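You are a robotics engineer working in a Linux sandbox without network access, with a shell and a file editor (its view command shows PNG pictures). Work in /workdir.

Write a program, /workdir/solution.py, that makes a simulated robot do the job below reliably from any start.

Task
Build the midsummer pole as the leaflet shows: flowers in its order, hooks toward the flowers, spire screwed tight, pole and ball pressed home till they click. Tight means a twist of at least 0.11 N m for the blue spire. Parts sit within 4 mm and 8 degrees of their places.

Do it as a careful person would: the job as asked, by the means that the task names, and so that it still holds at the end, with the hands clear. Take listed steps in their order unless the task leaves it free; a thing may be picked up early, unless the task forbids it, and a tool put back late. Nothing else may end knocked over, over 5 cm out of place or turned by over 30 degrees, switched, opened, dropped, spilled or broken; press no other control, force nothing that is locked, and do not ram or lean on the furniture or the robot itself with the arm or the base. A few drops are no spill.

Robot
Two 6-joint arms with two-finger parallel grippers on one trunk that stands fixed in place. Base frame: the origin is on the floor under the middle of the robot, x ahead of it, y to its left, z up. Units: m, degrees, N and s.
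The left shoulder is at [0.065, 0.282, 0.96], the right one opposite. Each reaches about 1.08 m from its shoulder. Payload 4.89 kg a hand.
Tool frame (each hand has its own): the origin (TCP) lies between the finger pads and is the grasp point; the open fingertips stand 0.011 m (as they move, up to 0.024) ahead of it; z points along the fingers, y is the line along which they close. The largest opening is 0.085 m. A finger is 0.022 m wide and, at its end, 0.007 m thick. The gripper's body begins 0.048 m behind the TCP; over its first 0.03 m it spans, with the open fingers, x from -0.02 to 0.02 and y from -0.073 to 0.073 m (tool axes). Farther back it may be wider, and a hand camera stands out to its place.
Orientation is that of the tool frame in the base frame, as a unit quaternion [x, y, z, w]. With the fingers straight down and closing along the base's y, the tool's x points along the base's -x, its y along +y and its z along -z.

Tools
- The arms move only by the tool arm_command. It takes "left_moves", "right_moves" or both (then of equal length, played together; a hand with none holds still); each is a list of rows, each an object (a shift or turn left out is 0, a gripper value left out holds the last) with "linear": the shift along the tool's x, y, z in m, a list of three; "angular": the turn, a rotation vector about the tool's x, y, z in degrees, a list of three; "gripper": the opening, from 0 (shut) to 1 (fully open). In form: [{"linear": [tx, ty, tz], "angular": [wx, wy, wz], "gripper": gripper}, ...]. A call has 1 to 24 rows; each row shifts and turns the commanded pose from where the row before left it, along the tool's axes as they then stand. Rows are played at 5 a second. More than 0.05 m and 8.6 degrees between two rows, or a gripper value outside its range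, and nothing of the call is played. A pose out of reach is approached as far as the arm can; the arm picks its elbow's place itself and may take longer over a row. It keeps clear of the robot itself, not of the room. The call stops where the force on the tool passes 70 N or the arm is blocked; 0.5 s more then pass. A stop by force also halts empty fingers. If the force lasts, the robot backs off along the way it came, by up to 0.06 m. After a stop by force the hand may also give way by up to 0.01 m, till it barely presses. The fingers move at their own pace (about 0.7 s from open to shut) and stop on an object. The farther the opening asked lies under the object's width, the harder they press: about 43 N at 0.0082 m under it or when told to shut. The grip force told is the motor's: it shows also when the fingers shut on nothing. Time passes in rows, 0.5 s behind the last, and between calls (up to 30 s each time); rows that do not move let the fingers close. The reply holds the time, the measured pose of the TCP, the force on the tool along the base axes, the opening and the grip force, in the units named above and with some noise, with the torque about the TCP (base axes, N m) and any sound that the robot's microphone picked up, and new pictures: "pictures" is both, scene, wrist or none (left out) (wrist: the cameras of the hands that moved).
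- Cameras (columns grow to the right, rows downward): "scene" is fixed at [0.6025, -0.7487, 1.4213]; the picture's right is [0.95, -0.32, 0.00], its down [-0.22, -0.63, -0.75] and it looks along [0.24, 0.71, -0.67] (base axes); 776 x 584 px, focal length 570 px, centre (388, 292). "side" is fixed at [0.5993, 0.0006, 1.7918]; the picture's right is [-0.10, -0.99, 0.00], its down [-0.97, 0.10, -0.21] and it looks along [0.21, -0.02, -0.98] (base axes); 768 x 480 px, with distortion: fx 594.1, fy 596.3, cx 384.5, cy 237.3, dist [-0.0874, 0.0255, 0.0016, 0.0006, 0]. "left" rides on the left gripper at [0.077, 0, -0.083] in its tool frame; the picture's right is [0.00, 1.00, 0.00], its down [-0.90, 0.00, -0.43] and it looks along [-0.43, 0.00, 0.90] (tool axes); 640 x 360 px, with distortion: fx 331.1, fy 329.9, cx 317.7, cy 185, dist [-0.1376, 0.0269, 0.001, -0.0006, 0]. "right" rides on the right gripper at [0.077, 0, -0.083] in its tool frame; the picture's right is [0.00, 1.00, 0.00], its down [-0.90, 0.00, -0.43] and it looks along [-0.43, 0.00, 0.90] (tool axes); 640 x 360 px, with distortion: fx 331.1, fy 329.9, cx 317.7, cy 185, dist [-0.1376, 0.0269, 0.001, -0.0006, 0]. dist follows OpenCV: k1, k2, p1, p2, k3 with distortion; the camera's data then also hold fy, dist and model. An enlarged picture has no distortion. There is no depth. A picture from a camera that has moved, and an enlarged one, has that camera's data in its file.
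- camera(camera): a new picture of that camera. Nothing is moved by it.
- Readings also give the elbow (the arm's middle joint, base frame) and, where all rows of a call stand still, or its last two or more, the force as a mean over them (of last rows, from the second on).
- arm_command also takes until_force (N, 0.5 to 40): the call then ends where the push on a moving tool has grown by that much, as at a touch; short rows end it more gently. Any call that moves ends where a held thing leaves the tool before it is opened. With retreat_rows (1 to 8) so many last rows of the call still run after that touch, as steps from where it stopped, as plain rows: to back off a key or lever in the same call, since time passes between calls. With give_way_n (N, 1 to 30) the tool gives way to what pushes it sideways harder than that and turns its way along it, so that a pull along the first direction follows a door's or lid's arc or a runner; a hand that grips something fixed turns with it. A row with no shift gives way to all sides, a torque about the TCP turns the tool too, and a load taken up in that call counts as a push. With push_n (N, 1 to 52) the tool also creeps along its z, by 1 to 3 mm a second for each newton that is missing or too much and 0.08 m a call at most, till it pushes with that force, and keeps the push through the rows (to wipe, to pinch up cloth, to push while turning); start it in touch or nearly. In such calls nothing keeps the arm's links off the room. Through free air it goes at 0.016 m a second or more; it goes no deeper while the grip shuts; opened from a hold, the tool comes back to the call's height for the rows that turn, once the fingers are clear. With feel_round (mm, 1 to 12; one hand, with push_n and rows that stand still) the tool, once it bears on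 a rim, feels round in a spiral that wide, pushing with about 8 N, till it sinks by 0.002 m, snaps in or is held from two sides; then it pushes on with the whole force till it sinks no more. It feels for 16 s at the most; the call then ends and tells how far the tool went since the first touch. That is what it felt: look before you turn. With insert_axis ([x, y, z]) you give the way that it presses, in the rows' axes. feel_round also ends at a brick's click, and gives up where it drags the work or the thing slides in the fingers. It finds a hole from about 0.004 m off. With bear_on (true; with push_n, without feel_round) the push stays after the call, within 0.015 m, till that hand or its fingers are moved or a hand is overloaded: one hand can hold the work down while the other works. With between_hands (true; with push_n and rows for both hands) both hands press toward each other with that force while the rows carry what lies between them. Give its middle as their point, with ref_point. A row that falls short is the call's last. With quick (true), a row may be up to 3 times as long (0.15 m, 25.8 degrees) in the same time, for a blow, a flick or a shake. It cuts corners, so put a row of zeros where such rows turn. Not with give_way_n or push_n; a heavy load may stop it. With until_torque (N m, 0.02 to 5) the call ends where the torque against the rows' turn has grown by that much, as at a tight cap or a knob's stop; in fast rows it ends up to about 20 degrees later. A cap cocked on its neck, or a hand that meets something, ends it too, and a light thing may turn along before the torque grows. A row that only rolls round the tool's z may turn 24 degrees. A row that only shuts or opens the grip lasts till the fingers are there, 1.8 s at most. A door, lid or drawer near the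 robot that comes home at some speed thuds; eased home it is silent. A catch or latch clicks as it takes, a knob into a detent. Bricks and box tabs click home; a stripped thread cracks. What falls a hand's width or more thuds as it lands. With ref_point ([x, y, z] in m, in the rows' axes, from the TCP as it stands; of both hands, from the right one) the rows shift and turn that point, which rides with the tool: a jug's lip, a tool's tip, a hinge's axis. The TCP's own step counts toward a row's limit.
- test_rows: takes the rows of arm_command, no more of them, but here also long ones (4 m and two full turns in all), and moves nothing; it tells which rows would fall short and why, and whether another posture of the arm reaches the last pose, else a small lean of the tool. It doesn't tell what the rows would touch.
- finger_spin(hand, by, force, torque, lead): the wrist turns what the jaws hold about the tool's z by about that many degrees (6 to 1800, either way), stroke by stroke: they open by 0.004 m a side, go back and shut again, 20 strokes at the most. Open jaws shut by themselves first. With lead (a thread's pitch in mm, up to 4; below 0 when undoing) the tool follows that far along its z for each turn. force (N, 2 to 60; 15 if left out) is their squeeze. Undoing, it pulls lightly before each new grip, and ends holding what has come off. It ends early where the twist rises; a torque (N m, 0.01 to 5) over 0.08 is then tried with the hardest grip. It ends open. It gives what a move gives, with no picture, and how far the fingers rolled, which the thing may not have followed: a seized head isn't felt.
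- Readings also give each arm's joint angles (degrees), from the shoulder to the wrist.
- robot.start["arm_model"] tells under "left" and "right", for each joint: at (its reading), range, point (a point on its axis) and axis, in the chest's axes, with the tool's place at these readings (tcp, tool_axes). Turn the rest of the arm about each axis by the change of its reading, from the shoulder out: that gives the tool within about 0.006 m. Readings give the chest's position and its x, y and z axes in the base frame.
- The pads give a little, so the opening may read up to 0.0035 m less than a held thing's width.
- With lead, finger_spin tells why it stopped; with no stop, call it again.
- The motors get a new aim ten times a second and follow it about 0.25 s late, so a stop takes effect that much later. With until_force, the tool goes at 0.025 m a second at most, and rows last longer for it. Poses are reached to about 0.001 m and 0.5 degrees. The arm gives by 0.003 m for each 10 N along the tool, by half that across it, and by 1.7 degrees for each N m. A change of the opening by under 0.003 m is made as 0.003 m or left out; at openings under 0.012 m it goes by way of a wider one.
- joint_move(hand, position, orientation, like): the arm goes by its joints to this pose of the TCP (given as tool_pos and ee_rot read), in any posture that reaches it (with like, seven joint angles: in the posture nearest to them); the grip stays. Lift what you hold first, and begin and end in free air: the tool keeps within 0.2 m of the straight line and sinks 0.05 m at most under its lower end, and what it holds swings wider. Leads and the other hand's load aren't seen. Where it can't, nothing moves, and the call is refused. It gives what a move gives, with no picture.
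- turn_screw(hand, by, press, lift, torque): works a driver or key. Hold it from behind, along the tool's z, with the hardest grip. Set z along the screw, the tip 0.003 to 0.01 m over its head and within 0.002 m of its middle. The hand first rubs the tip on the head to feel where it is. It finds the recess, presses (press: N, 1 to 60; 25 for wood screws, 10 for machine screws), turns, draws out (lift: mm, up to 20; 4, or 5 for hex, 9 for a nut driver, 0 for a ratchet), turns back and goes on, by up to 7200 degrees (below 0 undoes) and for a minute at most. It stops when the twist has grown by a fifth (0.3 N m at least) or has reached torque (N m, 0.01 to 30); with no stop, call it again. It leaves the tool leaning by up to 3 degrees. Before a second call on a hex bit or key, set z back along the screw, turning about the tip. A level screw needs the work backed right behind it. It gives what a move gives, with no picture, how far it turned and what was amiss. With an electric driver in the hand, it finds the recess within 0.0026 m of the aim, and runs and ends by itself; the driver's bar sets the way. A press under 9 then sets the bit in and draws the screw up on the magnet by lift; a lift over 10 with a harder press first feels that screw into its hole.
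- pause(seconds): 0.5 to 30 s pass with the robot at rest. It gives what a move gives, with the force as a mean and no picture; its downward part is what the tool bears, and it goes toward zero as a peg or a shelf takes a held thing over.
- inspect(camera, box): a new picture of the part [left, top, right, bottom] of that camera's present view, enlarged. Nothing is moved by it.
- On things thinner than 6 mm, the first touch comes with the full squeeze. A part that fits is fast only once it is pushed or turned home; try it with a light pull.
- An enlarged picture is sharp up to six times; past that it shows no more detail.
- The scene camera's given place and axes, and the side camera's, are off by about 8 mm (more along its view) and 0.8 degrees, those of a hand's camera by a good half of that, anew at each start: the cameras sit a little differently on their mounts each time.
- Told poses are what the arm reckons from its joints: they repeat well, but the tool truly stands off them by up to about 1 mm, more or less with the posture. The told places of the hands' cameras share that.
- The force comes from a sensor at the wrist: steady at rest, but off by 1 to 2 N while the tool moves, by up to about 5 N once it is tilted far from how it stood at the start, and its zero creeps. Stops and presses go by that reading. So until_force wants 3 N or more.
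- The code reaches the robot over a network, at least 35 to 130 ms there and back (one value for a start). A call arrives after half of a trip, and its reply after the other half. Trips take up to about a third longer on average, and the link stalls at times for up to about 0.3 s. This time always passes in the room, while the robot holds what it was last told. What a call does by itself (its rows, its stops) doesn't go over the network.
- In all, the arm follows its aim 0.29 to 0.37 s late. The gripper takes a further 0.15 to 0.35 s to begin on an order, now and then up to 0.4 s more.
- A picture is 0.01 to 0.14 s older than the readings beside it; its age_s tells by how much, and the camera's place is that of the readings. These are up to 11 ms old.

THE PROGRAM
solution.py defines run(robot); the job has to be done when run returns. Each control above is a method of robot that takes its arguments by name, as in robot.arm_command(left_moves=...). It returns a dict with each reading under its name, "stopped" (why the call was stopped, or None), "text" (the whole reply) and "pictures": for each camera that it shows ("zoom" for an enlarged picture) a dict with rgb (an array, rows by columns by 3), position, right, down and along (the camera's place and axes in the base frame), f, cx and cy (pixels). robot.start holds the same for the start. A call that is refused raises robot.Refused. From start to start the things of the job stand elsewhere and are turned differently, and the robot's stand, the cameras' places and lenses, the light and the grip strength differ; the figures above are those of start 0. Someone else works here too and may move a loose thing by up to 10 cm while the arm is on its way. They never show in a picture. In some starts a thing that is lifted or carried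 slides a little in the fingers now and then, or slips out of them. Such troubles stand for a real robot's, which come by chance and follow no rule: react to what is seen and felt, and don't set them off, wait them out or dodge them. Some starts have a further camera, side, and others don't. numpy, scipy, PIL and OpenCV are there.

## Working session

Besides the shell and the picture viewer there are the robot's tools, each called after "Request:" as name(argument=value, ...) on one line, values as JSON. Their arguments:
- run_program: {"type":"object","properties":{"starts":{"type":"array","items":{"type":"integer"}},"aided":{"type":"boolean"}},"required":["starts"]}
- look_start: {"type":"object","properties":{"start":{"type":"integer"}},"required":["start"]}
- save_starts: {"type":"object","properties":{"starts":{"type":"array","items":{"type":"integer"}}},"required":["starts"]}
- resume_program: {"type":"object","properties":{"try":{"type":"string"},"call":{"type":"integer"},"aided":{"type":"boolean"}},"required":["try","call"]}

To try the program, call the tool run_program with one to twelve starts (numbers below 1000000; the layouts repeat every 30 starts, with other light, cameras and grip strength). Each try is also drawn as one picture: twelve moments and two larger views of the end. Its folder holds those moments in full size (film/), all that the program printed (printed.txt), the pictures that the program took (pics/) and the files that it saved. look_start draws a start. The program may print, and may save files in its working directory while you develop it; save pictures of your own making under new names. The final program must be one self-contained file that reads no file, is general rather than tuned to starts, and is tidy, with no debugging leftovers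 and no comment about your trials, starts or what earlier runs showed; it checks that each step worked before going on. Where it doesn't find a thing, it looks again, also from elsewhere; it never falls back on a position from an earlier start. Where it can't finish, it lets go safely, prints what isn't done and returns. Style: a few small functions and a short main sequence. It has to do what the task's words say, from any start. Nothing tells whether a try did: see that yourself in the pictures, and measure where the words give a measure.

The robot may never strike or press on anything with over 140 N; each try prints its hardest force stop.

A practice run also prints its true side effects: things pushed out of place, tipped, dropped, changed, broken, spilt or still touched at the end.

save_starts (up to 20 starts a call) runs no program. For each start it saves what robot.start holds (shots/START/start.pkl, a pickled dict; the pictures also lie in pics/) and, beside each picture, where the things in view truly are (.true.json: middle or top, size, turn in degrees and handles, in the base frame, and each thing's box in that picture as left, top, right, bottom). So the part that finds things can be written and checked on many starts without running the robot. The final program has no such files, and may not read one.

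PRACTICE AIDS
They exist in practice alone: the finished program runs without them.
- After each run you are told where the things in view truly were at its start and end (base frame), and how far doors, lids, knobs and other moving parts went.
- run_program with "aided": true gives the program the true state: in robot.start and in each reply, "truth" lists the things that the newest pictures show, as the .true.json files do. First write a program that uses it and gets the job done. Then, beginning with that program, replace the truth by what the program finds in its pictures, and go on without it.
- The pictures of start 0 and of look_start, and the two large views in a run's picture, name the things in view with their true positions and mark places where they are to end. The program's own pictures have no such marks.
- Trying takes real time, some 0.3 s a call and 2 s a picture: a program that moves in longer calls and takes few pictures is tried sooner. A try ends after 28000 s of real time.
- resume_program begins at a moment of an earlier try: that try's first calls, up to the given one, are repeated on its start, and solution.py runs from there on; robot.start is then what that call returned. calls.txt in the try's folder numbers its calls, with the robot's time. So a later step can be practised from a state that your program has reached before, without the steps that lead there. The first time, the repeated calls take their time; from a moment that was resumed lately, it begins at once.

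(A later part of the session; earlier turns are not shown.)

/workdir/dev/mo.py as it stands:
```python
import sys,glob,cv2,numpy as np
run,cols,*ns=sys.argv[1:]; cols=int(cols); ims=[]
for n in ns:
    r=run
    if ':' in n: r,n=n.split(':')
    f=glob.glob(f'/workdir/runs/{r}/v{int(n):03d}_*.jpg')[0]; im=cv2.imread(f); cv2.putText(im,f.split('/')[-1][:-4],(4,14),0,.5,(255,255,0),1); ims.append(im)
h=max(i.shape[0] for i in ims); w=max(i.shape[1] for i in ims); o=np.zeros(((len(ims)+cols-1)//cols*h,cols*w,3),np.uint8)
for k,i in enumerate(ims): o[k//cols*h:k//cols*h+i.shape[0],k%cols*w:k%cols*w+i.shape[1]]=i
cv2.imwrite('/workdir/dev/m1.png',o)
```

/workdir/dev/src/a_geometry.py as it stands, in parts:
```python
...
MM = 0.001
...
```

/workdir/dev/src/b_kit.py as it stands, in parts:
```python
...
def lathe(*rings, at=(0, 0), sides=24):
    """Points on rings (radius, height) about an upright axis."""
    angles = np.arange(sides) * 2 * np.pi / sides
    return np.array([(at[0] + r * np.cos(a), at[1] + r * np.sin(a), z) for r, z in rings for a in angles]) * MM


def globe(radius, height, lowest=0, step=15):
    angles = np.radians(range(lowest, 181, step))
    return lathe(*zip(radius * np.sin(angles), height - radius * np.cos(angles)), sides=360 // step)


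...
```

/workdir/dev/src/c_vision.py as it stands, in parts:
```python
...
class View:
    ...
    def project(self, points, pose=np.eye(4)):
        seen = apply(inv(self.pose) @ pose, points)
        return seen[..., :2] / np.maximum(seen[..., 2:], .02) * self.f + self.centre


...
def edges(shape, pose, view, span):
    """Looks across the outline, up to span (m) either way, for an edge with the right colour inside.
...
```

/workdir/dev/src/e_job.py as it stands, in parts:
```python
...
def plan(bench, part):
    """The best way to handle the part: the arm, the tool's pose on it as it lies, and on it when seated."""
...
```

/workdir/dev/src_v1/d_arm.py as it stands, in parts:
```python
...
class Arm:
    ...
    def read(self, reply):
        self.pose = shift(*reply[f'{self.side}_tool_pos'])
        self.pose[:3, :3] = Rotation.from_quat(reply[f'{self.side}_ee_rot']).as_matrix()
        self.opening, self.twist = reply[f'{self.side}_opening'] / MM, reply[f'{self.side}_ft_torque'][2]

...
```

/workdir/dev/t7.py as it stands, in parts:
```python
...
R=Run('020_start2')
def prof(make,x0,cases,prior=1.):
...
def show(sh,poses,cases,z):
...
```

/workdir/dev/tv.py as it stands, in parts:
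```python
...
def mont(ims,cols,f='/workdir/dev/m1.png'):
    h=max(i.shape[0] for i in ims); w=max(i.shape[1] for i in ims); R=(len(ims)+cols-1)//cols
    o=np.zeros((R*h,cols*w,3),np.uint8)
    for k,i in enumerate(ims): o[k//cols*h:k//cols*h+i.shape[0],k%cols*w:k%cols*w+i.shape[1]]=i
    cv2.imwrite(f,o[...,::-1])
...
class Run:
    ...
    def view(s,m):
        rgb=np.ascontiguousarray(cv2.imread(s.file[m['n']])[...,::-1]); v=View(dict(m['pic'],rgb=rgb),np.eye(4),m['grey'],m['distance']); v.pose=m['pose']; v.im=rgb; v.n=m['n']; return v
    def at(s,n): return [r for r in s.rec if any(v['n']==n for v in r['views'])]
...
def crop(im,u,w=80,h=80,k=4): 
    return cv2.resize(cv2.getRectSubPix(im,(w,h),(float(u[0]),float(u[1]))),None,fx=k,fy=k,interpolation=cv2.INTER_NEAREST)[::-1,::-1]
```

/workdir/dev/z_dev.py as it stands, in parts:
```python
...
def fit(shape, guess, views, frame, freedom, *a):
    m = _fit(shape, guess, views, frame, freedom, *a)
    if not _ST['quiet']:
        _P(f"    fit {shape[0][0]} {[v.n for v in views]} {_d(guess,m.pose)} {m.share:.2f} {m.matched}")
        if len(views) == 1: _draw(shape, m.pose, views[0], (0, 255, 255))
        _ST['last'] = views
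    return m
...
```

```bash
cd /workdir/runs; cat > ../dev/o.sh <<'EOF'
#!/bin/bash
# o.sh RUN [from-pattern] [to-pattern] : condensed log
sed -n "/${2:-==}/,/${3:-END}/p" /workdir/runs/$1/out.txt | grep -v "fit [a-z]* \[[0-9]*\] " | grep -v "   plan.*cpu XX" | sed -e 's/stopped in row \([0-9]*\) ([a-z]* hand): the force on the tool changed by as much as was asked/FSTOP\1/' -e 's/stopped in row \([0-9]*\) ([a-z]* hand)/STOP\1/' -e 's/the [a-z]* tool went since the first touch/went/' -e 's/<install//' -e 's/  */ /g' | cut -c1-200
EOF
chmod +x ../dev/o.sh; ../dev/o.sh 024_start5 '== pole'; ../dev/o.sh 024_start6 '== pole'; tail -qn1 024_start*/out.txt; ../dev/o.sh 024_start4 '== spire'  '== large right'
```

```text
== pole after call 38 t=71.3
 plan right -20/46 > 34/46 cpu 0.1
 39 t=75.0 r travel<look n=12 p=[ 957.8 -454.6 1054.5] F=[-0.5 0.1 0. ] Tz=-0.02 o=85.0
 41 t=77.9 r travel<look n=10 p=[ 943.4 -393.1 1054.9] F=[ 1. -0.6 0.1] Tz=0.05 o=85.0
 43 t=80.1 r travel<pick n=7 p=[ 975.1 -388.5 879.1] F=[ 0.6 -0.3 -0.2] Tz=0.06 o=37.8
 rest [40, 42, 44] [-1. 0.3 -0. ] [-0. -0. -3.6] 0.77 [115 122 159]
 plan right -24/46 > 34/46 cpu 0.1
 45 t=81.7 r pick n=3 p=[ 974.6 -384.1 879.8] F=[ 0.9 -0.9 -0.5] Tz=0.1 o=37.8
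 46 t=85.0 r pick n=4 p=[1014.5 -402.1 837.1] F=[ 0.9 -0.8 0.3] Tz=0.08 o=37.8
 47 t=86.5 r set_fingers<pick n=1 p=[1014.5 -402.1 837.3] F=[ 1. -0.6 0.4] Tz=0.05 o=24.2
 48 t=87.7 r pick n=3 p=[1014.6 -402. 872.3] F=[ 1.4 -0.5 -1.1] Tz=0.02 o=24.2
 49 t=91.5 r travel<align n=15 p=[861.1 -51.6 864.9] F=[-0.7 0.4 -1.3] Tz=-0.06 o=24.2
 50 t=96.0 l travel<watch n=19 p=[792.1 129.8 894.1] F=[-1.1 0.8 -0.7] Tz=0.03 o=85.0
 fit green [51, 52] [ 0.1 -1.4 0. ] [-0. -0. 0.3] 0.30 [ 40 106]
 fit green [51, 52] [ 1.2 -0.8 0.3] [-0.2 -0.2 0.3] 0.70 [92 74]
 fit green [51, 52] [ 1.2 -0.8 0.4] [-0.2 -0.2 0.3] 0.70 [92 74]
 measure vs seat [ 0.1 0.4 27.5] [-0.3 -0. -0.1]
 53 t=97.7 r lower n=3 p=[861.1 -53.1 859. ] F=[-1. 0.4 -0.8] Tz=-0.08 o=24.2
 54 t=99.4 r lower n=17 p=[861.3 -53. 855.9] F=[-0.5 0.2 0.9] Tz=-0.05 o=24.2 FSTOP6
 55 t=116.7 r lower n=3 p=[858.2 -54. 854.9] F=[ 1.4 -2. 5. ] Tz=-0.02 o=24.2 went: [-0.0027, -0.0011, -0.0006]
 56 t=118.0 r lower n=14 p=[857.9 -53.7 854.9] F=[ 0. -0.2 0.5] Tz=0.04 o=24.2 FSTOP4
 57 t=135.3 r lower n=3 p=[858.3 -55.8 854.3] F=[1.1 2. 4.8] Tz=-0.06 o=24.2 went: [0.0005, -0.0028, -0.0006]
! mishap: the pole does not go in
!! MISHAP the pole does not go in
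 58 t=138.6 l travel<run n=13 p=[ 579.7 359. 1060.9] F=[-0.3 0.1 -0.5] Tz=-0.01 o=85.0
 59 t=140.7 r set_fingers<let_go n=1 p=[858.2 -55.8 854.2] F=[-0.5 0.5 -0.5] Tz=-0.06 o=33.5
 60 t=142.2 r let_go<run n=4 p=[822.6 -81.1 893.6] F=[-0.7 0.5 -0.2] Tz=-0.08 o=33.5
 61 t=145.9 r travel<run n=15 p=[ 580.9 -359.9 1061.9] F=[ 0.6 0.9 -0.3] Tz=-0.02 o=33.5
END t=145.9 real=302
== pole after call 26 t=43.5
 plan right 0/46 > 1/46 cpu 0.2
 27 t=62.0 r travel<look n=13 p=[ 895.7 -504.1 1053.8] F=[ 0.8 0.6 -0.3] Tz=0.04 o=85.3
 29 t=65.1 r travel<look n=11 p=[ 880.7 -443.5 1055.2] F=[ 1.2 -0.5 -0.8] Tz=0.06 o=85.3
 31 t=67.4 r travel<pick n=7 p=[ 907.1 -457.1 879.9] F=[1.6 0.1 0. ] Tz=0.04 o=38.4
 rest [28, 30, 32] [-0.3 0.2 -0. ] [-0. -0. 2.9] 0.82 [112 121 187]
 plan right 3/46 > 1/46 cpu 0.1
 33 t=69.2 r pick n=3 p=[ 906.2 -459.5 880.2] F=[ 2.1 0.2 -0.1] Tz=0.05 o=38.4
 34 t=72.5 r pick n=4 p=[ 950. -456.7 836.7] F=[ 1.7 -0.1 0.2] Tz=0.05 o=38.4
 35 t=73.8 r set_fingers<pick n=1 p=[ 949.9 -457. 836.9] F=[ 1.8 -0.4 0.6] Tz=0.03 o=24.0
 36 t=75.2 r pick n=3 p=[ 949.9 -457.2 871.7] F=[ 1.7 0.1 -1.2] Tz=0.04 o=24.0
 37 t=79.0 r travel<align n=15 p=[855.9 -70.2 869.5] F=[ 0.9 -1.8 8.1] Tz=0.09 o=24.0
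 38 t=82.6 l travel<watch n=14 p=[831.5 118.3 894.1] F=[-2. 0.4 -0.3] Tz=0.19 o=85.3
 fit green [39, 40] [ 0.1 -0.2 -0. ] [-0. 0. 0.1] 0.80 [103 183]
 fit green [39, 40] [-3.3 0.1 -0.3] [-0.2 2.4 -0.5] 0.49 [63 56]
 fit green [39, 40] [-3.3 0.1 -0.2] [-0.2 2.4 -0.5] 0.50 [65 56]
 measure vs seat [-2.3 1. 31.6] [-0.4 2.3 -0.7]
 41 t=84.0 r lower n=3 p=[856.7 -69.9 869.2] F=[ 1.8 -0.3 0.5] Tz=0.08 o=24.0 FSTOP2
! mishap: the pole met something
!! MISHAP the pole met something
 42 t=87.6 l travel<run n=14 p=[ 579.6 360. 1059. ] F=[ 0.8 -0.7 0.3] Tz=0.0 o=85.3
 43 t=89.0 r set_fingers<let_go n=1 p=[856.6 -70.1 869.2] F=[ 1.8 -0.1 0. ] Tz=0.06 o=33.5
 44 t=90.3 r let_go<run n=3 p=[813.3 -71.4 910.3] F=[ 1.9 0.3 -0.2] Tz=0.02 o=33.5
 45 t=94.0 r travel<run n=15 p=[ 580.2 -360.5 1059.1] F=[ 1.2 0.3 -0.7] Tz=0.04 o=33.5
END t=94.0 real=178
END t=601.0 real=1314
END t=525.6 real=1104
END t=145.9 real=302
END t=94.0 real=178
== spire after call 98 t=220.5
 plan right 15/33 > 73/33 cpu 0.1
 99 t=224.4 l travel<pick n=13 p=[ 580.4 360. 1059.3] F=[-0.1 -0.9 0.4] Tz=0.07 o=85.1
 100 t=230.1 r travel<pick n=24 p=[ 647.3 -119. 840.9] F=[1.1 1. 2.3] Tz=-0.06 o=40.7
 101 t=231.6 r travel<pick n=4 p=[ 669.6 -119.4 818.8] F=[1. 0.9 1.6] Tz=-0.05 o=40.7
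 rest [102] [-0.7 0.2 0. ] [0. 0. 0.] 0.85 [83]
 plan right 15/33 > 73/33 cpu 0.1
 103 t=233.2 r pick n=3 p=[ 669.5 -119.4 818.7] F=[0.8 1.2 1.9] Tz=-0.08 o=40.7
 104 t=236.5 r pick n=3 p=[ 700.5 -110.5 769.4] F=[1.2 1.3 1.9] Tz=-0.08 o=40.7
 105 t=238.1 r set_fingers<pick n=1 p=[ 700.4 -110.5 769.3] F=[1.1 0.9 2.1] Tz=-0.04 o=27.7
 106 t=239.4 r pick n=3 p=[ 700.6 -110.1 804.2] F=[0.8 0.7 1.2] Tz=-0.06 o=27.7
 107 t=242.9 r travel<align n=13 p=[ 875.6 -58.6 1031.9] F=[2.3 0.3 2.8] Tz=0.16 o=27.7
 108 t=246.2 l travel<watch n=13 p=[ 707.3 37.3 1124.5] F=[-1.7 -1.9 -0.3] Tz=0.25 o=85.1
 fit green [109, 110] [ 0.9 -0.7 0. ] [0. 0. 0.1] 0.78 [164 263]
 fit blue [109, 110] [ 0.2 1.5 -0.1] [ 0.1 -0.7 -0. ] 0.70 [72 55]
 fit blue [109, 110] [ 0.2 1.5 -0.1] [ 0.1 -0.7 -0. ] 0.70 [73 55]
 measure vs seat [-0.7 1.2 21. ] [ 0.1 -0.6 -0. ]
 111 t=248.0 r lower n=3 p=[ 876.9 -59.9 1027.2] F=[1.9 0.6 2.3] Tz=0.13 o=27.7
 112 t=251.1 r lower n=13 p=[ 876.5 -59.9 1013.7] F=[2.3 0.7 3.6] Tz=0.17 o=27.7 FSTOP12
 113 t=254.4 l travel<screw n=13 p=[ 580.3 360.2 1060.1] F=[-1.1 -1.5 0.3] Tz=0.11 o=85.1
 114 t=255.8 r set_fingers<screw n=1 p=[ 876.5 -59.9 1013.7] F=[ 2.7 -0.2 2.6] Tz=0.2 o=36.5
 115 t=256.9 r screw n=2 p=[ 877.6 -59. 1010.9] F=[2.2 0.2 2.4] Tz=0.17 o=36.5
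 116 t=258.5 r set_fingers<screw n=1 p=[ 877.6 -59.1 1010.9] F=[ 2.3 -0.3 2.3] Tz=0.22 o=28.1
 117 t=264.0 r screw n=24 p=[ 872.3 -46. 1010.7] F=[ 1.2 1.4 -0.4] Tz=-0.06 o=28.1
 118 t=265.4 r set_fingers<screw n=1 p=[ 872.3 -46. 1010.8] F=[-0.7 1. -0.1] Tz=-0.03 o=36.9
 119 t=268.1 r screw n=10 p=[ 876.6 -59.2 1010.7] F=[1.9 0.2 2.4] Tz=0.13 o=36.9
 120 t=269.4 r set_fingers<screw n=1 p=[ 877. -59.3 1010.8] F=[ 4. -0.2 3.1] Tz=0.12 o=27.7
 121 t=275.0 r screw n=24 p=[ 871.7 -46.2 1010.5] F=[1.3 1.7 1.1] Tz=-0.03 o=27.7
 122 t=276.3 r set_fingers<screw n=1 p=[ 871.7 -46.3 1010.5] F=[-0.6 1.3 0. ] Tz=-0.06 o=36.9
 123 t=279.1 r screw n=10 p=[ 877.4 -59. 1011.4] F=[2.1 0.5 2.5] Tz=0.15 o=36.9
 124 t=280.6 r set_fingers<screw n=1 p=[ 877.4 -58.7 1011.2] F=[4.1 0. 2.9] Tz=0.14 o=27.4
 125 t=286.2 r screw n=24 p=[ 871.7 -46. 1011.4] F=[ 1.1 -0.2 0. ] Tz=-0.06 o=27.4
 126 t=287.5 r set_fingers<screw n=1 p=[ 871.7 -45.6 1011.2] F=[-0.6 1.2 -0.2] Tz=-0.05 o=37.2
 127 t=290.3 r screw n=10 p=[ 877.1 -59. 1010.7] F=[2.2 0.2 2.7] Tz=0.16 o=37.2
 128 t=291.6 r set_fingers<screw n=1 p=[ 877.3 -58.8 1010.9] F=[3.9 0. 3.6] Tz=0.18 o=28.1
 129 t=297.2 r screw n=24 p=[ 872.6 -46.5 1010.9] F=[0.8 0.6 0.3] Tz=-0.04 o=28.1
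 130 t=298.6 r set_fingers<screw n=1 p=[ 871.7 -45.6 1011.2] F=[-0.4 1.4 -0.2] Tz=-0.07 o=36.9
 131 t=301.4 r screw n=10 p=[ 876.9 -59.9 1011. ] F=[2.5 0.9 2.2] Tz=0.17 o=36.9
 132 t=302.7 r set_fingers<screw n=1 p=[ 877.6 -59. 1011. ] F=[1.4 0. 2.5] Tz=0.11 o=27.7
 133 t=308.8 r screw n=24 p=[ 872.7 -46. 1010.4] F=[0.2 2.1 0. ] Tz=-0.03 o=27.7
 134 t=310.2 r set_fingers<screw n=1 p=[ 872.1 -47. 1010.4] F=[-1. 1.7 -0.4] Tz=-0.05 o=36.9
 135 t=312.9 r screw n=10 p=[ 876.8 -58.9 1011.2] F=[2.6 0.5 2.2] Tz=0.2 o=36.9
 136 t=314.5 r set_fingers<screw n=1 p=[ 877.2 -59. 1011.2] F=[4.1 0.1 2.7] Tz=0.18 o=27.4
 137 t=320.0 r screw n=24 p=[ 872.1 -46. 1011.3] F=[ 1.5 -0.5 0.2] Tz=-0.08 o=27.4
 138 t=321.4 r set_fingers<screw n=1 p=[ 872. -45.6 1011.2] F=[-0.4 1.7 0.4] Tz=-0.1 o=37.2
 139 t=324.1 r screw n=10 p=[ 877.1 -59.3 1010.8] F=[2. 0.2 2.5] Tz=0.15 o=37.2
 140 t=325.4 r set_fingers<screw n=1 p=[ 877.4 -58.9 1011. ] F=[4. 0.1 2.1] Tz=0.14 o=28.1
 141 t=331.3 r screw n=24 p=[ 871.8 -46.4 1010.8] F=[-0.3 -0.3 0. ] Tz=-0.07 o=28.1
 142 t=332.4 r set_fingers<screw n=1 p=[ 871.5 -46.2 1010.8] F=[-0.9 1.7 0.1] Tz=-0.06 o=36.9
 143 t=335.2 r screw n=10 p=[ 877.1 -59.3 1011. ] F=[2.1 0.5 2. ] Tz=0.15 o=36.9
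 144 t=336.5 r set_fingers<screw n=1 p=[ 877. -59.3 1011.1] F=[1.2 0.4 2.7] Tz=0.17 o=27.7
 145 t=342.1 r screw n=24 p=[ 872. -46.1 1010.9] F=[ 0.5 -0.6 0.6] Tz=-0.06 o=27.7
 146 t=343.4 r set_fingers<screw n=1 p=[ 872. -45.8 1010.9] F=[-0.9 1.3 0. ] Tz=-0.04 o=36.9
 147 t=346.1 r screw n=10 p=[ 877. -59.1 1011.3] F=[2.4 0.7 2.1] Tz=0.16 o=36.9
 148 t=347.5 r set_fingers<screw n=1 p=[ 877. -59.1 1011.4] F=[2.3 0.5 2.1] Tz=0.17 o=27.4
 149 t=353.0 r screw n=24 p=[ 872. -46.2 1011.1] F=[ 1.3 -0.8 0.1] Tz=0.0 o=27.4
 150 t=354.4 r set_fingers<screw n=1 p=[ 872.1 -46. 1011.1] F=[-0.7 1.1 0.1] Tz=-0.04 o=37.2
 151 t=357.1 r screw n=10 p=[ 876.8 -58.3 1010.8] F=[2.2 0.6 2.4] Tz=0.16 o=37.2
 152 t=358.7 r set_fingers<screw n=1 p=[ 876.8 -58.3 1011. ] F=[2.6 0.7 2.8] Tz=0.17 o=28.1
 153 t=362.2 r screw n=24 p=[ 872.1 -57.2 1011.1] F=[2.6 0.6 2.1] Tz=-0.08 o=27.7 STOP9: the torque grew by the amount asked
 154 t=363.6 r set_fingers<screw n=1 p=[ 872.2 -57.2 1010.9] F=[2.1 1. 2. ] Tz=0.05 o=36.9
 155 t=364.9 r screw n=3 p=[ 872.8 -56.4 1010.7] F=[2. 0.7 1.9] Tz=0.07 o=36.9
 156 t=366.3 r set_fingers<screw n=1 p=[ 872.8 -56.5 1010.9] F=[2.2 0.2 2.2] Tz=0.09 o=27.4
 157 t=367.6 r screw n=3 p=[ 872.3 -56.3 1010.9] F=[1.4 0.8 2.2] Tz=0.16 o=27.0
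 158 t=369.0 r screw n=3 p=[ 871.9 -55.9 1011. ] F=[1.6 1. 1.9] Tz=0.26 o=27.0
 159 t=370.3 r screw n=3 p=[ 871.6 -55.1 1011.1] F=[1.1 0.3 2.1] Tz=0.3 o=27.0
 160 t=371.6 r set_fingers<let_go n=1 p=[ 871.6 -55.1 1011.1] F=[2.1 0.9 1.8] Tz=0.02 o=37.6
 161 t=373.2 r let_go n=4 p=[ 843.8 -71.8 1061.3] F=[1.9 1.2 1.7] Tz=-0.02 o=37.6
 162 t=376.6 l travel<watch n=13 p=[ 690.7 40. 1089.8] F=[-1.1 -1.9 -0.7] Tz=0.27 o=85.1
 fit green [163, 164] [-1.6 -0.1 -0. ] [ 0. -0. -1.1] 0.68 [196 237]
 fit blue [163, 164] [-1.1 0.3 -0.3] [ 0.3 0.3 -0. ] 0.87 [78 83]
 fit blue [163, 164] [-1.1 0.3 -0.3] [ 0.3 0.2 -0. ] 0.86 [77 83]
 measure vs seat [ 0.4 0.3 -0.3] [0.3 0.3 1.1]
== ball after call 164 t=376.6
 plan left -15/35 > -17/35 cpu 0.2
 165 t=380.2 l travel<pick n=11 p=[667.6 104.8 816.9] F=[-0.7 -1.9 0.1] Tz=0.19 o=39.9
 rest [166] [-0.2 0.2 -0. ] [-0. -0. 0.] 0.59 [41]
 plan left -15/35 > -17/35 cpu 0.2
 167 t=381.9 l pick n=3 p=[667.7 104.7 817.2] F=[-1. -1.9 0.7] Tz=0.19 o=39.9
 168 t=385.2 l pick n=4 p=[700.7 95.6 767. ] F=[-1. -1.2 -0.4] Tz=0.14 o=39.9
 169 t=386.6 l set_fingers<pick n=1 p=[700.7 95.6 767. ] F=[-0.8 -1.4 0. ] Tz=0.15 o=25.1
 170 t=387.9 l pick n=3 p=[700.7 95.7 802.6] F=[-0.3 -1.8 -1.5] Tz=0.17 o=25.1
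 171 t=391.7 r travel<align n=15 p=[ 579.4 -359.3 1060.6] F=[0.5 0.2 1.8] Tz=0.0 o=37.6
 172 t=395.3 l travel<align n=14 p=[ 867.3 -49.4 1068.3] F=[-0.7 -1.6 0.2] Tz=0.17 o=25.1
 173 t=398.8 r travel<watch n=14 p=[ 844.8 -239.6 1161.3] F=[2.6 0.5 2.3] Tz=0.23 o=37.6
 fit blue [174, 175] [ 0. -0.6 0. ] [ 0. 0. -0.] 0.80 [53 78]
 fit yellow [174, 175] [ 0.4 -0.2 0.5] [-0. 0.7 -0. ] 0.34 [32 7]
 fit yellow [174, 175] [ 0.5 -0.2 0.5] [-0.1 0.5 0. ] 0.33 [31 7]
! mishap: the ball is not seen
!! MISHAP the ball is not seen
 176 t=400.6 l set_fingers<let_go n=1 p=[ 867.8 -49.7 1068.1] F=[-1.3 -1.3 -0.7] Tz=0.15 o=35.7
 177 t=402.1 l let_go n=4 p=[ 834.4 -38.7 1117.2] F=[-0.1 -1.4 -0.6] Tz=0.14 o=35.7
== large left wreath after call 177 t=402.1
 plan left -5/46 > -5/46 cpu 0.0
 178 t=406.7 l travel<pick n=19 p=[729.5 376.8 821.7] F=[-1. -1.6 -0.1] Tz=0.21 o=63.5
 rest [179] [0.9 0.5 0. ] [-0. -0. -3.5] 0.35 [88]
 plan left -8/40 > -5/40 cpu 0.0
 180 t=408.2 l pick n=3 p=[735.1 381.4 828.7] F=[-0.5 -1.5 -1. ] Tz=0.17 o=63.5
 181 t=411.6 l pick n=4 p=[773.4 375.7 782.4] F=[-1.1 -2.1 0. ] Tz=0.24 o=63.5
 182 t=413.6 l set_fingers<pick n=1 p=[773.7 375.3 782.6] F=[-1.4 -2. -0.2] Tz=0.24 o=50.9
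 183 t=414.9 l pick n=3 p=[773.5 375.1 817.6] F=[-1.7 -1.9 -0.5] Tz=0.22 o=50.9
 184 t=418.3 l travel<align n=13 p=[818. 46.4 929.6] F=[-1.4 -1.3 -0.1] Tz=0.18 o=50.9
 185 t=420.5 r travel<watch n=7 p=[ 828. -147.7 1023.8] F=[2.9 0.5 3.3] Tz=0.25 o=37.6
 fit green [186, 187] [-0.4 0.2 -0. ] [ 0. 0. -0.2] 0.61 [116 90]
 fit green [186, 187] [ 0.5 0.4 -0. ] [-0.1 -0.1 0.4] 0.44 [124 76]
 fit green [186, 187] [ 0.7 0.5 -0. ] [ 0.1 -0.3 0.4] 0.41 [119 71]
 measure vs seat [-33.1 3.6 19.1] [-0.4 -0.3 0.8]
 188 t=423.2 l lower n=3 p=[851.5 42.8 928.6] F=[-1.1 -1.7 -0.7] Tz=0.2 o=50.9
 189 t=426.9 l lower n=15 p=[851.2 43.1 909.9] F=[-0.8 -1.3 2.2] Tz=0.2 o=50.9
 190 t=428.3 l set_fingers<let_go n=1 p=[851.1 43. 908.8] F=[-1.1 -1.2 -0.3] Tz=0.16 o=60.4
 191 t=429.6 l let_go n=3 p=[813.4 46.1 954.8] F=[-0.8 -2. -0.3] Tz=0.21 o=60.4
 fit green [192, 193] [-0. -0.2 -0. ] [ 0. -0. 0.] 0.51 [80 91]
 fit green [192, 193] [ 0.8 0.2 -1.1] [-0.1 -0.4 -0. ] 0.44 [102 75]
 fit green [192, 193] [-1. 0.4 -1.3] [-0.2 0.7 4.8] 0.50 [112 88]
 measure vs seat [-1. 0.6 -1.3] [-0.2 0.7 4.8]
== large right wreath after call 193 t=429.6
```

```bash
cd /workdir; grep -h "calibrate\|recognise foot\|NO" runs/024_start[3456]/out.txt | cut -c1-150; python dev/mo.py 024_start5 3 51 52 024_start6:39 024_start6:40 024_start4:166 024_start4:174 024_start4:175 024_start4:179 024_start4:186 024_start4:187 024_start4:192 024_start4:193
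```

```text
  recognise foot NO [21, 19, 10, 10]
  recognise foot [865.  -54.1 740. ] 5 up 1.00 [85, 16, 16, 15]
  calibrate [ 0.6 -2.9  4.9 -6.6  0.3 -1.3] [ -0.5  -2.   -1.2  -3.2 -10.4  -1.8] [866.7 -49.6 740. ] 5.042785603464562
  recognise foot [877.1 -44.3 740. ] -3 up 1.00 [49, 29, 23, 14]
  calibrate [-3.  -2.8 -4.8 -5.9 -1.2 -2.2] [-0.2 -2.7 -2.1 -8.1 -3.   5.5] [877.1 -48.6 740. ] -2.3972431723398278
  recognise foot [866.2 -44.9 740. ] 169 up 1.00 [39, 13, 12, 4]
  calibrate [ 4.3 -1.3  1.1 -5.8 -1.7  1.9] [-1.7 -1.5  3.8 -3.6  3.1 -2. ] [870.1 -45.9 740. ] 168.71581609777243
  recognise sleeve NO [38, 36, 36, 27]
  recognise foot [860.8 -81.8 740. ] 1 up 1.00 [66, 40, 21, 21]
  calibrate [ 9.4 -0.4  1.2  4.3  1.  -1.1] [ 1.5  2.  -5.5  0.   0.3  2.7] [865.1 -71.1 740. ] 1.2392978374123382
```

View /workdir/dev/m1.png

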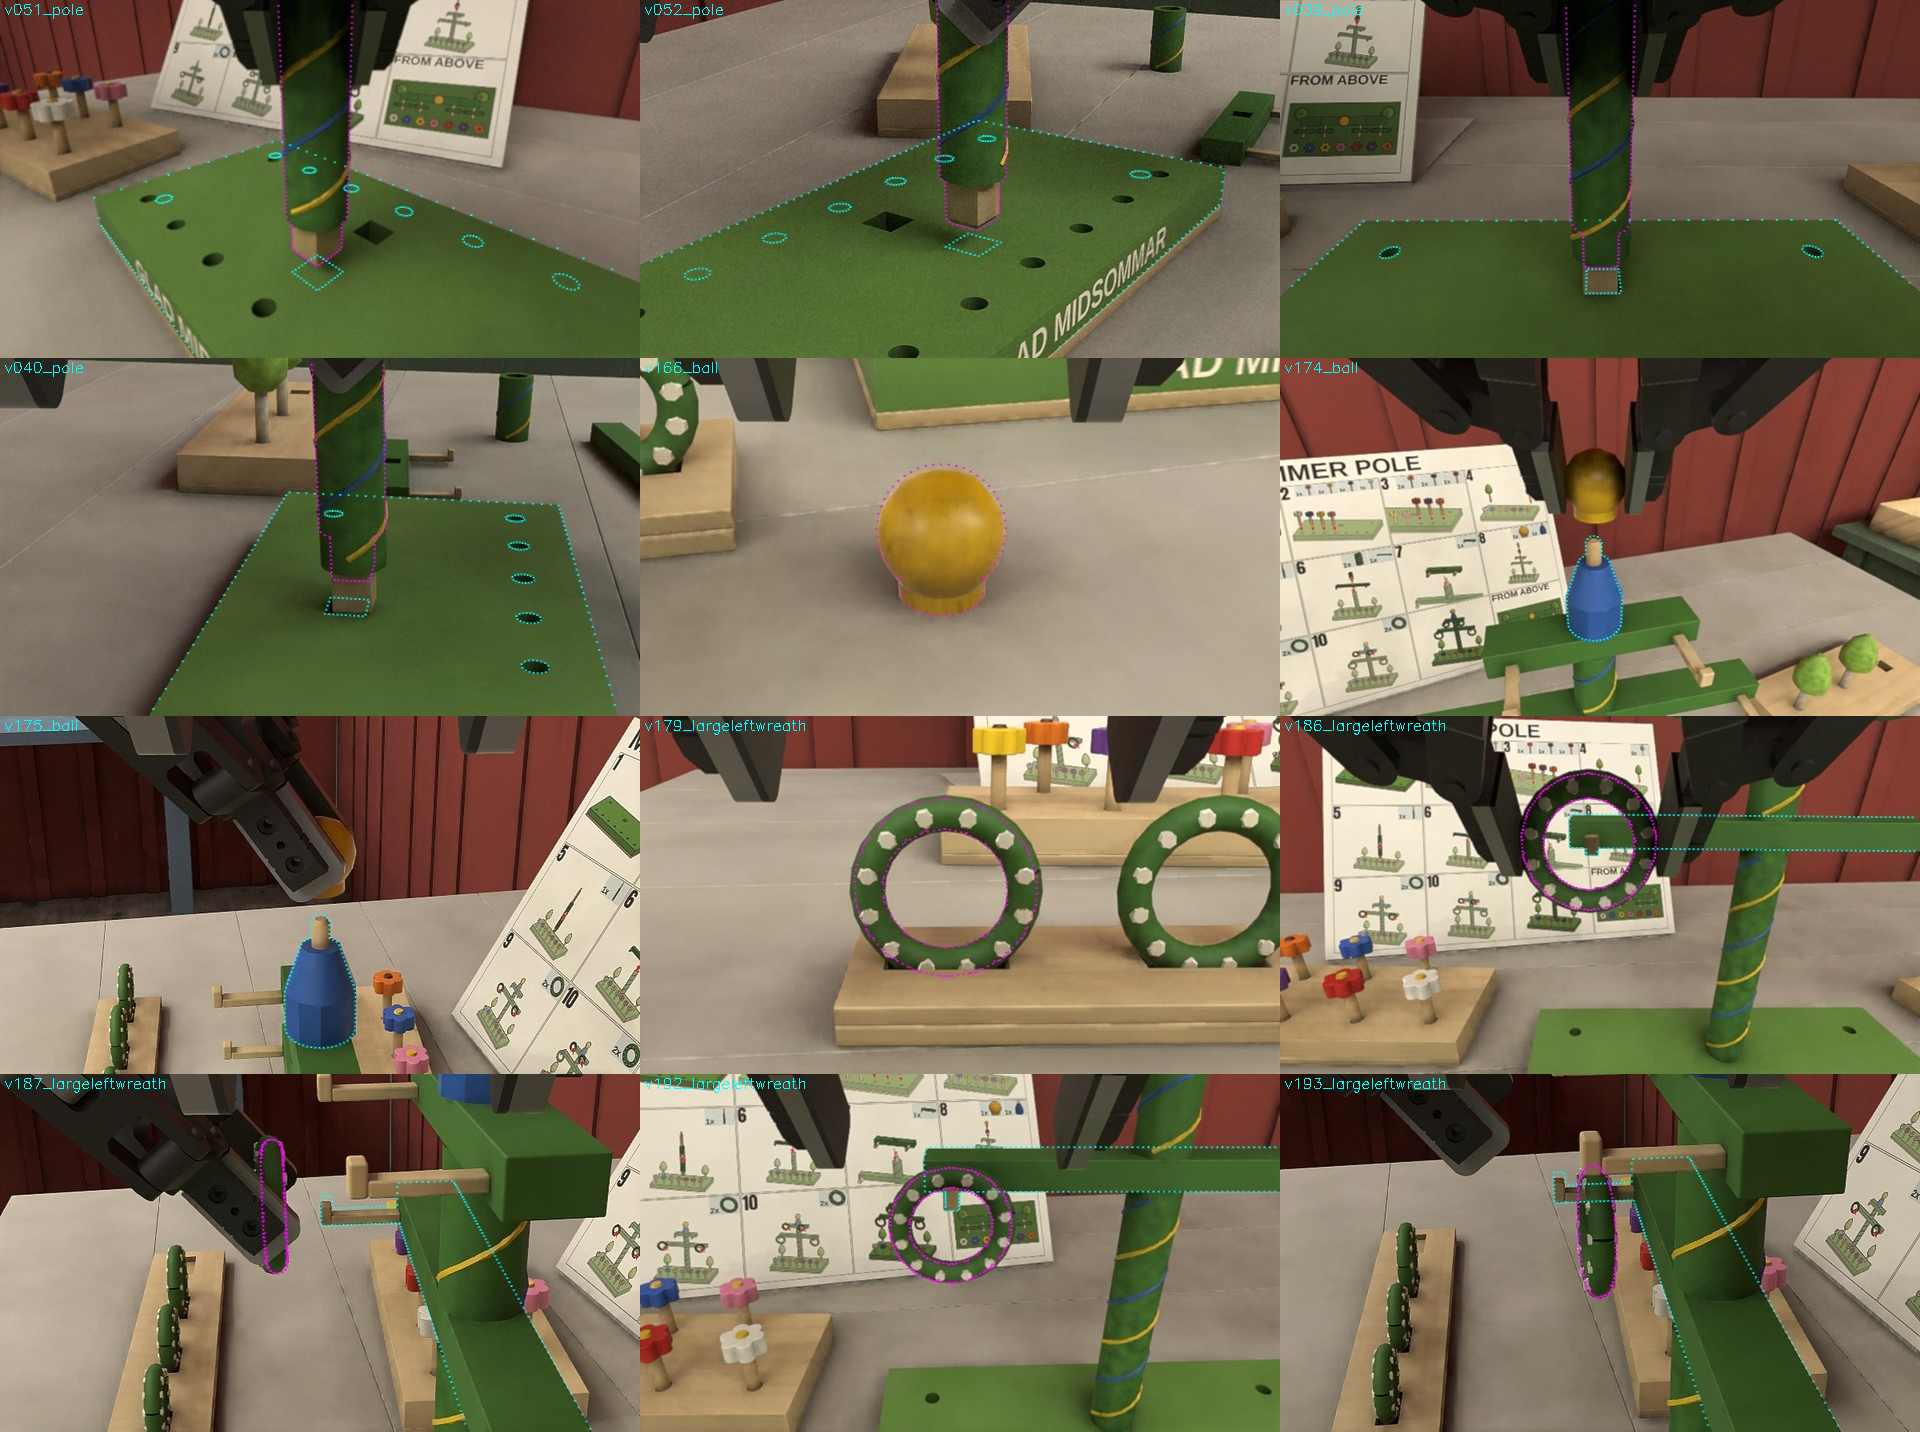

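```bash
cd /workdir; dev/o.sh 024_start3 '== pole' | grep -v " screw\|<screw\|plan \|fit " | cut -c1-150 | awk '/^==|!|measure|rest|heard|STOP|went|recogn/' ; echo; dev/o.sh 024_start4 '== large right' | awk '/^==|!|measure|rest|heard|STOP|went|recogn/'
```

```text
== pole after call 26 t=45.1
 rest [28, 30, 32] [-0.2 0.5 -0. ] [-0. -0. -5.6] 0.78 [114 123 162]
 measure vs seat [-0.6 -1.2 29. ] [-0.5 -0.1 -0.6]
 42 t=89.3 r lower n=17 p=[856.4 -50.9 838.5] F=[-1.3 -0.2 -1.5] Tz=-0.03 o=24.1 FSTOP17
 43 t=93.0 r click n=16 p=[857. -51.1 837. ] F=[-0.8 -0.7 -0.7] Tz=0.08 o=24.1 heard: snap FSTOP14
== long bar after call 45 t=95.8
 rest [48] [0.4 1.7 0. ] [ 0. 0. -0.1] 0.84 [217]
 measure vs seat [-37.3 -4.3 96.9] [ 0.4 0.2 -2.4]
 59 t=128.4 r lower n=6 p=[871.9 -80. 933.4] F=[2. 0.3 0.9] Tz=0.22 o=22.1 FSTOP6
 measure vs seat [0. 0.5 0.2] [-0.4 2.4 -1.2]
== sleeve after call 63 t=131.3
 rest [65] [ 0.4 1.2 -0. ] [-0. -0. -0.] 0.84 [79]
 measure vs seat [ 1.5 0. 83.4] [ 1.1 -0.2 -0.2]
 77 t=164.8 r lower n=3 p=[857.6 -54. 972.2] F=[-1. -0.8 -2. ] Tz=-0.03 o=22.4 FSTOP3
 measure vs seat [ 0.1 -0.8 -0.1] [-0. 0.5 -0.2]
== short bar after call 81 t=167.6
 rest [84] [0.3 1.6 0. ] [-0. -0. 0.] 0.83 [182]
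 measure vs seat [-36.6 -4.8 36.1] [0.2 1. 0.2]
 94 t=196.2 r lower n=18 p=[ 872.4 -80.3 1002.9] F=[1.4 1.6 0.6] Tz=0.2 o=22.1 FSTOP15
 95 t=199.9 r lower n=3 p=[872.3 -80.3 993.1] F=[2.6 0.1 0.1] Tz=0.23 o=22.1 went: [-0.0003, 0.0003, -0.0096] STOP3: it sank and bears again, or is he
 measure vs seat [0.1 0.6 0.4] [-0.2 0.6 -0.1]
== spire after call 99 t=202.6
 rest [103] [-0.1 -0.9 0. ] [-0. 0. -0.] 0.84 [81]
 measure vs seat [-1.8 1.6 22.8] [ 0. -0.1 0.6]
 113 t=232.9 r lower n=12 p=[ 867.1 -58.9 1013.3] F=[1.6 0.4 0.7] Tz=0.12 o=28.1 FSTOP11
 measure vs seat [-0.3 0.1 -0.3] [-0.3 0.9 0.4]
== ball after call 231 t=449.9
 rest [233] [-0.4 -0.7 -0. ] [-0. 0. -0.] 0.52 [37]
 measure vs seat [-1.1 1.9 21.8] [-0. 0.2 0.1]
 245 t=480.8 l click n=16 p=[ 856.7 -48.5 1039.7] F=[-1.3 -1. 18. ] Tz=0.16 o=25.7 heard: snap
== large left wreath after call 247 t=484.1
 rest [249] [0.4 0.7 0. ] [-0. 0. -3.4] 0.41 [105]
 measure vs seat [-42. -3.4 19.6] [-0.9 7.7 8.9]
 measure vs seat [-36.6 -4.3 18.4] [0.3 2.6 2.1]
 262 t=510.7 l lower n=14 p=[824.4 37.3 909.7] F=[-1.1 -1.9 3.6] Tz=0.21 o=50.5 FSTOP14
 measure vs seat [1.6 1.3 0.3] [-0. 0.5 -8. ]
! mishap: the large left wreath is not in its place
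!! MISHAP the large left wreath is not in its place
== large right wreath after call 266 t=513.6
 rest [268] [ 0.2 0.5 -0. ] [-0. -0. -2.8] 0.39 [100]
 274 t=531.5 l travel<align n=17 p=[699.3 120.5 936.5] F=[-1. -1.2 1.8] Tz=0.11 o=4.3 heard: thud STOP8: the held thing left the tool
! mishap: the left arm was stopped on its way
!! MISHAP the left arm was stopped on its way
 275 t=533.2 l set_fingers<let_go n=1 p=[699.7 120. 936.6] F=[-1.2 -1.1 1.7] Tz=0.1 o=60.1 heard: thud
== small left wreath after call 276 t=534.7
 rest [278] [2.4 0.7 0. ] [ 0. 0. -0.7] 0.47 [102]
 measure vs seat [-38.1 -5.4 14.8] [-0.3 3.1 1.1]
 288 t=558.0 l lower n=12 p=[826.7 -14.4 971.9] F=[-0.9 -2.5 3.8] Tz=0.23 o=40.3 FSTOP12
 measure vs seat [-0.6 0.6 0.4] [-0.1 0.2 3.7]
== small right wreath after call 292 t=560.9
 rest [294] [2.3 0.4 0. ] [0. 0. 0.] 0.47 [100]
 measure vs seat [-36.5 -3. 13.8] [ 0.2 -0. -0.9]
 measure vs seat [ 0.2 -0.4 0.3] [0.1 0.2 2.4]

== large right wreath after call 193 t=429.6
 rest [195] [ 1.4 -0.4 0. ] [-0. -0. -3.] 0.42 [102]
 measure vs seat [-35.1 2.7 19.7] [ 0.1 -1.1 1. ]
 measure vs seat [-0.9 -0.5 -0.1] [ 0.1 -0.2 2.9]
== small left wreath after call 210 t=462.1
 rest [212] [2.3 0.5 0. ] [ 0. -0. 0.3] 0.45 [93]
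 measure vs seat [-39.2 2.1 15.4] [0.3 5.6 1.6]
 measure vs seat [-34.9 2.6 12.9] [0.1 1.6 2.1]
 225 t=486.6 l lower n=11 p=[846. -6.6 971.8] F=[-1.3 -3.7 0.7] Tz=0.5 o=40.7 FSTOP11
 measure vs seat [-1.2 0.2 0.3] [ 0.3 2.5 -3.1]
== small right wreath after call 229 t=489.3
 rest [231] [2.5 0.1 0. ] [ 0. -0. 0.9] 0.48 [99]
 measure vs seat [-36.4 3.8 13.3] [ 0. 0.3 -0.4]
 241 t=515.0 l lower n=3 p=[842.1 -92.7 987.5] F=[-2. -1.8 -1.1] Tz=0.23 o=40.7 FSTOP3
! mishap: the small right wreath met something
!! MISHAP the small right wreath met something
```

```bash
cd /workdir; dev/o.sh 024_start3 '== spire' '== ball' | grep "screw\|let_go" | sed -e 's/p=\[.*\] F/F/' -e 's/set_fingers<screw/fing/' -e 's/ t=[0-9.]* r//' | awk 'NR<22 || NR>100' | paste - - | cut -c1-190; cd dev; export OMP_NUM_THREADS=1; cat > t8.py <<'EOF'
exec(open('/workdir/dev/t7.py').read())
def case(R,n,fr,k='pose',vs=None): r=[x for x in R.at(n)][-1]; return (r[k],[R.view(m) for m in r['views']][:vs],fr)
R4,R3=Run('024_start4'),Run('024_start3')
cs=[case(R4,166,(3,3,0,0,0,0)),case(R3,233,(3,3,0,0,0,0)),case(R4,174,(3,3,0,0,0,0),'guess')]
mk=lambda x:[('yellow',globe(x[0],x[1],45)),('yellow',lathe((x[2],0),(x[2],5)))]
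sh,P=prof(mk,[13,15,8.7],cs,.3); ims=[i[130:350] for i in show(sh,P,cs,.015)]
def ring(x):
    beads=[globe(x[1],0,step=30)+np.array([0,np.sin(a),np.cos(a)])*x[0]*MM+(0,0,x[2]*MM) for a in np.radians(range(0,361,20))]
    return [('green',np.vstack(p)) for p in zip(beads,beads[1:])]
for ns,x0 in(((179,195),[21,4,25]),((212,231),[16.5,4,20.5])):
    cs=[case(R4,n,(.01,2,0,0,0,0),'guess') for n in ns]
    for c in cs:
        v=c[1][0]; pts,n,px,lk=edges(ring(x0),fit(ring(x0),c[0],c[1],c[0],(2,2,0,0,0,0)).pose,v,.002)
        ray=np.c_[(px-v.centre)/v.f,np.ones(len(px))]; L=inv(c[0])@v.pose; d=ray@L[:3,:3].T; q=(L[:3,3]+d*(-L[0,3]/d[:,:1]))[:,1:]*1000
        o=norm(pts[:,1:]*1000-(0,x0[2]),axis=1)>x0[0]
        f=least_squares(lambda y:norm(q-y[:2],axis=1)-np.where(o,y[2],y[3]),[0,x0[2],x0[2],x0[2]-8],loss='cauchy',f_scale=.3); print(f.x,len(q),lk,np.median(abs(f.fun)))
    k=3; v=cs[0][1][0]; im=v.im.copy(); 
    for u in px: cv2.circle(cs[-1][1][0].im,tuple(np.int32(u*16).tolist()),12,(255,0,255),-1,cv2.LINE_AA,4)
    v=cs[-1][1][0]; ims.append(crop(v.im,v.project((0,0,.022),cs[-1][0]),240,220,1))
mont(ims,6)
EOF
python t8.py
```

```text
 114 t=236.3 l travel<screw n=13 F=[-0.5 -0.8 0.7] Tz=0.04 o=85.1	 115 fing n=1 F=[ 1.8 0.7 -0.5] Tz=0.12 o=37.3
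 116 screw n=2 F=[ 1.5 -0.1 -0.7] Tz=0.1 o=37.3	 117 fing n=1 F=[ 1.7 -0.3 -0.1] Tz=0.05 o=28.1
 118 screw n=24 F=[-1.4 -1.1 -3.4] Tz=0.11 o=28.1	 119 fing n=1 F=[-1.8 -0.6 -2.1] Tz=0.09 o=37.0
 120 screw n=10 F=[ 2.3 -0.3 -0.2] Tz=0.16 o=37.0	 121 fing n=1 F=[ 2.5 -0.3 0.2] Tz=0.05 o=27.7
 122 screw n=24 F=[-0.4 0.6 -1.9] Tz=0.06 o=27.7 STOP20: the torque grew by the amount asked	 123 fing n=1 F=[-2.4 -0.2 -1.9] Tz=0.04 o=37.3
 124 screw n=6 F=[-0.9 -1.1 -1.4] Tz=0.05 o=37.3	 125 fing n=1 F=[-1. -1. -1.6] Tz=0.07 o=28.1
 126 screw n=3 F=[-1.4 1. -1.3] Tz=0.02 o=28.1	 127 screw n=3 F=[-0.9 1.4 -1.7] Tz=0.01 o=28.1
 128 screw n=3 F=[-0.6 0.7 -2. ] Tz=0.06 o=28.1	 129 screw n=3 F=[-1.5 0.5 -1.9] Tz=0.14 o=28.1
 130 screw n=3 F=[-0.6 -0.2 -1.2] Tz=0.09 o=28.1	 131 screw n=3 F=[-0.6 0.5 -1.8] Tz=0.1 o=28.1
 132 screw n=3 F=[-0.5 0.6 -1.9] Tz=0.13 o=28.1	 133 screw n=3 F=[-0.1 1.6 -1.7] Tz=0.09 o=28.1
 134 screw n=3 F=[ 0.1 1.1 -1.4] Tz=0.15 o=28.1	 214 screw n=3 F=[-2. -1.2 -1.7] Tz=0.12 o=27.1
 215 fing n=1 F=[-1.4 -1.1 -1.7] Tz=0.11 o=37.3	 216 screw n=10 F=[ 1.3 1.1 -0.5] Tz=0.1 o=37.3
 217 fing n=1 F=[ 0.9 1.1 -0.7] Tz=0.04 o=28.1	 218 screw n=24 F=[ 1.1 -1.3 -1.5] Tz=-0.14 o=27.7 STOP16: the torque grew by the amount asked
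 219 fing n=1 F=[-1.2 0.4 -1.6] Tz=-0.05 o=37.3	 220 screw n=3 F=[-1. -0.2 -1.7] Tz=-0.02 o=37.3
 221 fing n=1 F=[-0.8 -2.9 -1.7] Tz=-0.05 o=27.7	 222 screw n=3 F=[-0.4 -3.3 -1.4] Tz=0.14 o=27.7
 223 screw n=3 F=[-0.8 -1.6 -1.7] Tz=0.13 o=27.7	 224 screw n=3 F=[-1.1 -1.8 -1.3] Tz=0.18 o=27.7
 225 screw n=3 F=[ 0. -2.1 -1.8] Tz=0.2 o=27.7	 226 screw n=3 F=[-0.6 -2.9 -1.4] Tz=0.27 o=27.7
 227 set_fingers<let_go n=1 F=[-1.5 -1. -1.9] Tz=0.1 o=37.3	 228 let_go n=4 F=[-1.9 -1.1 -1.6] Tz=0.09 o=37.3
[12.58 14.14  8.57]
[-0.21 25.05 25.91 16.4 ] 230 237 0.06848037279971919
[ 0.66 25.2  25.85 16.29] 227 234 0.09231297212482303
[-0.4  20.55 20.93 11.33] 191 196 0.0804627106588729
[-0.08 20.7  20.89 11.32] 191 196 0.0671975777433893
```

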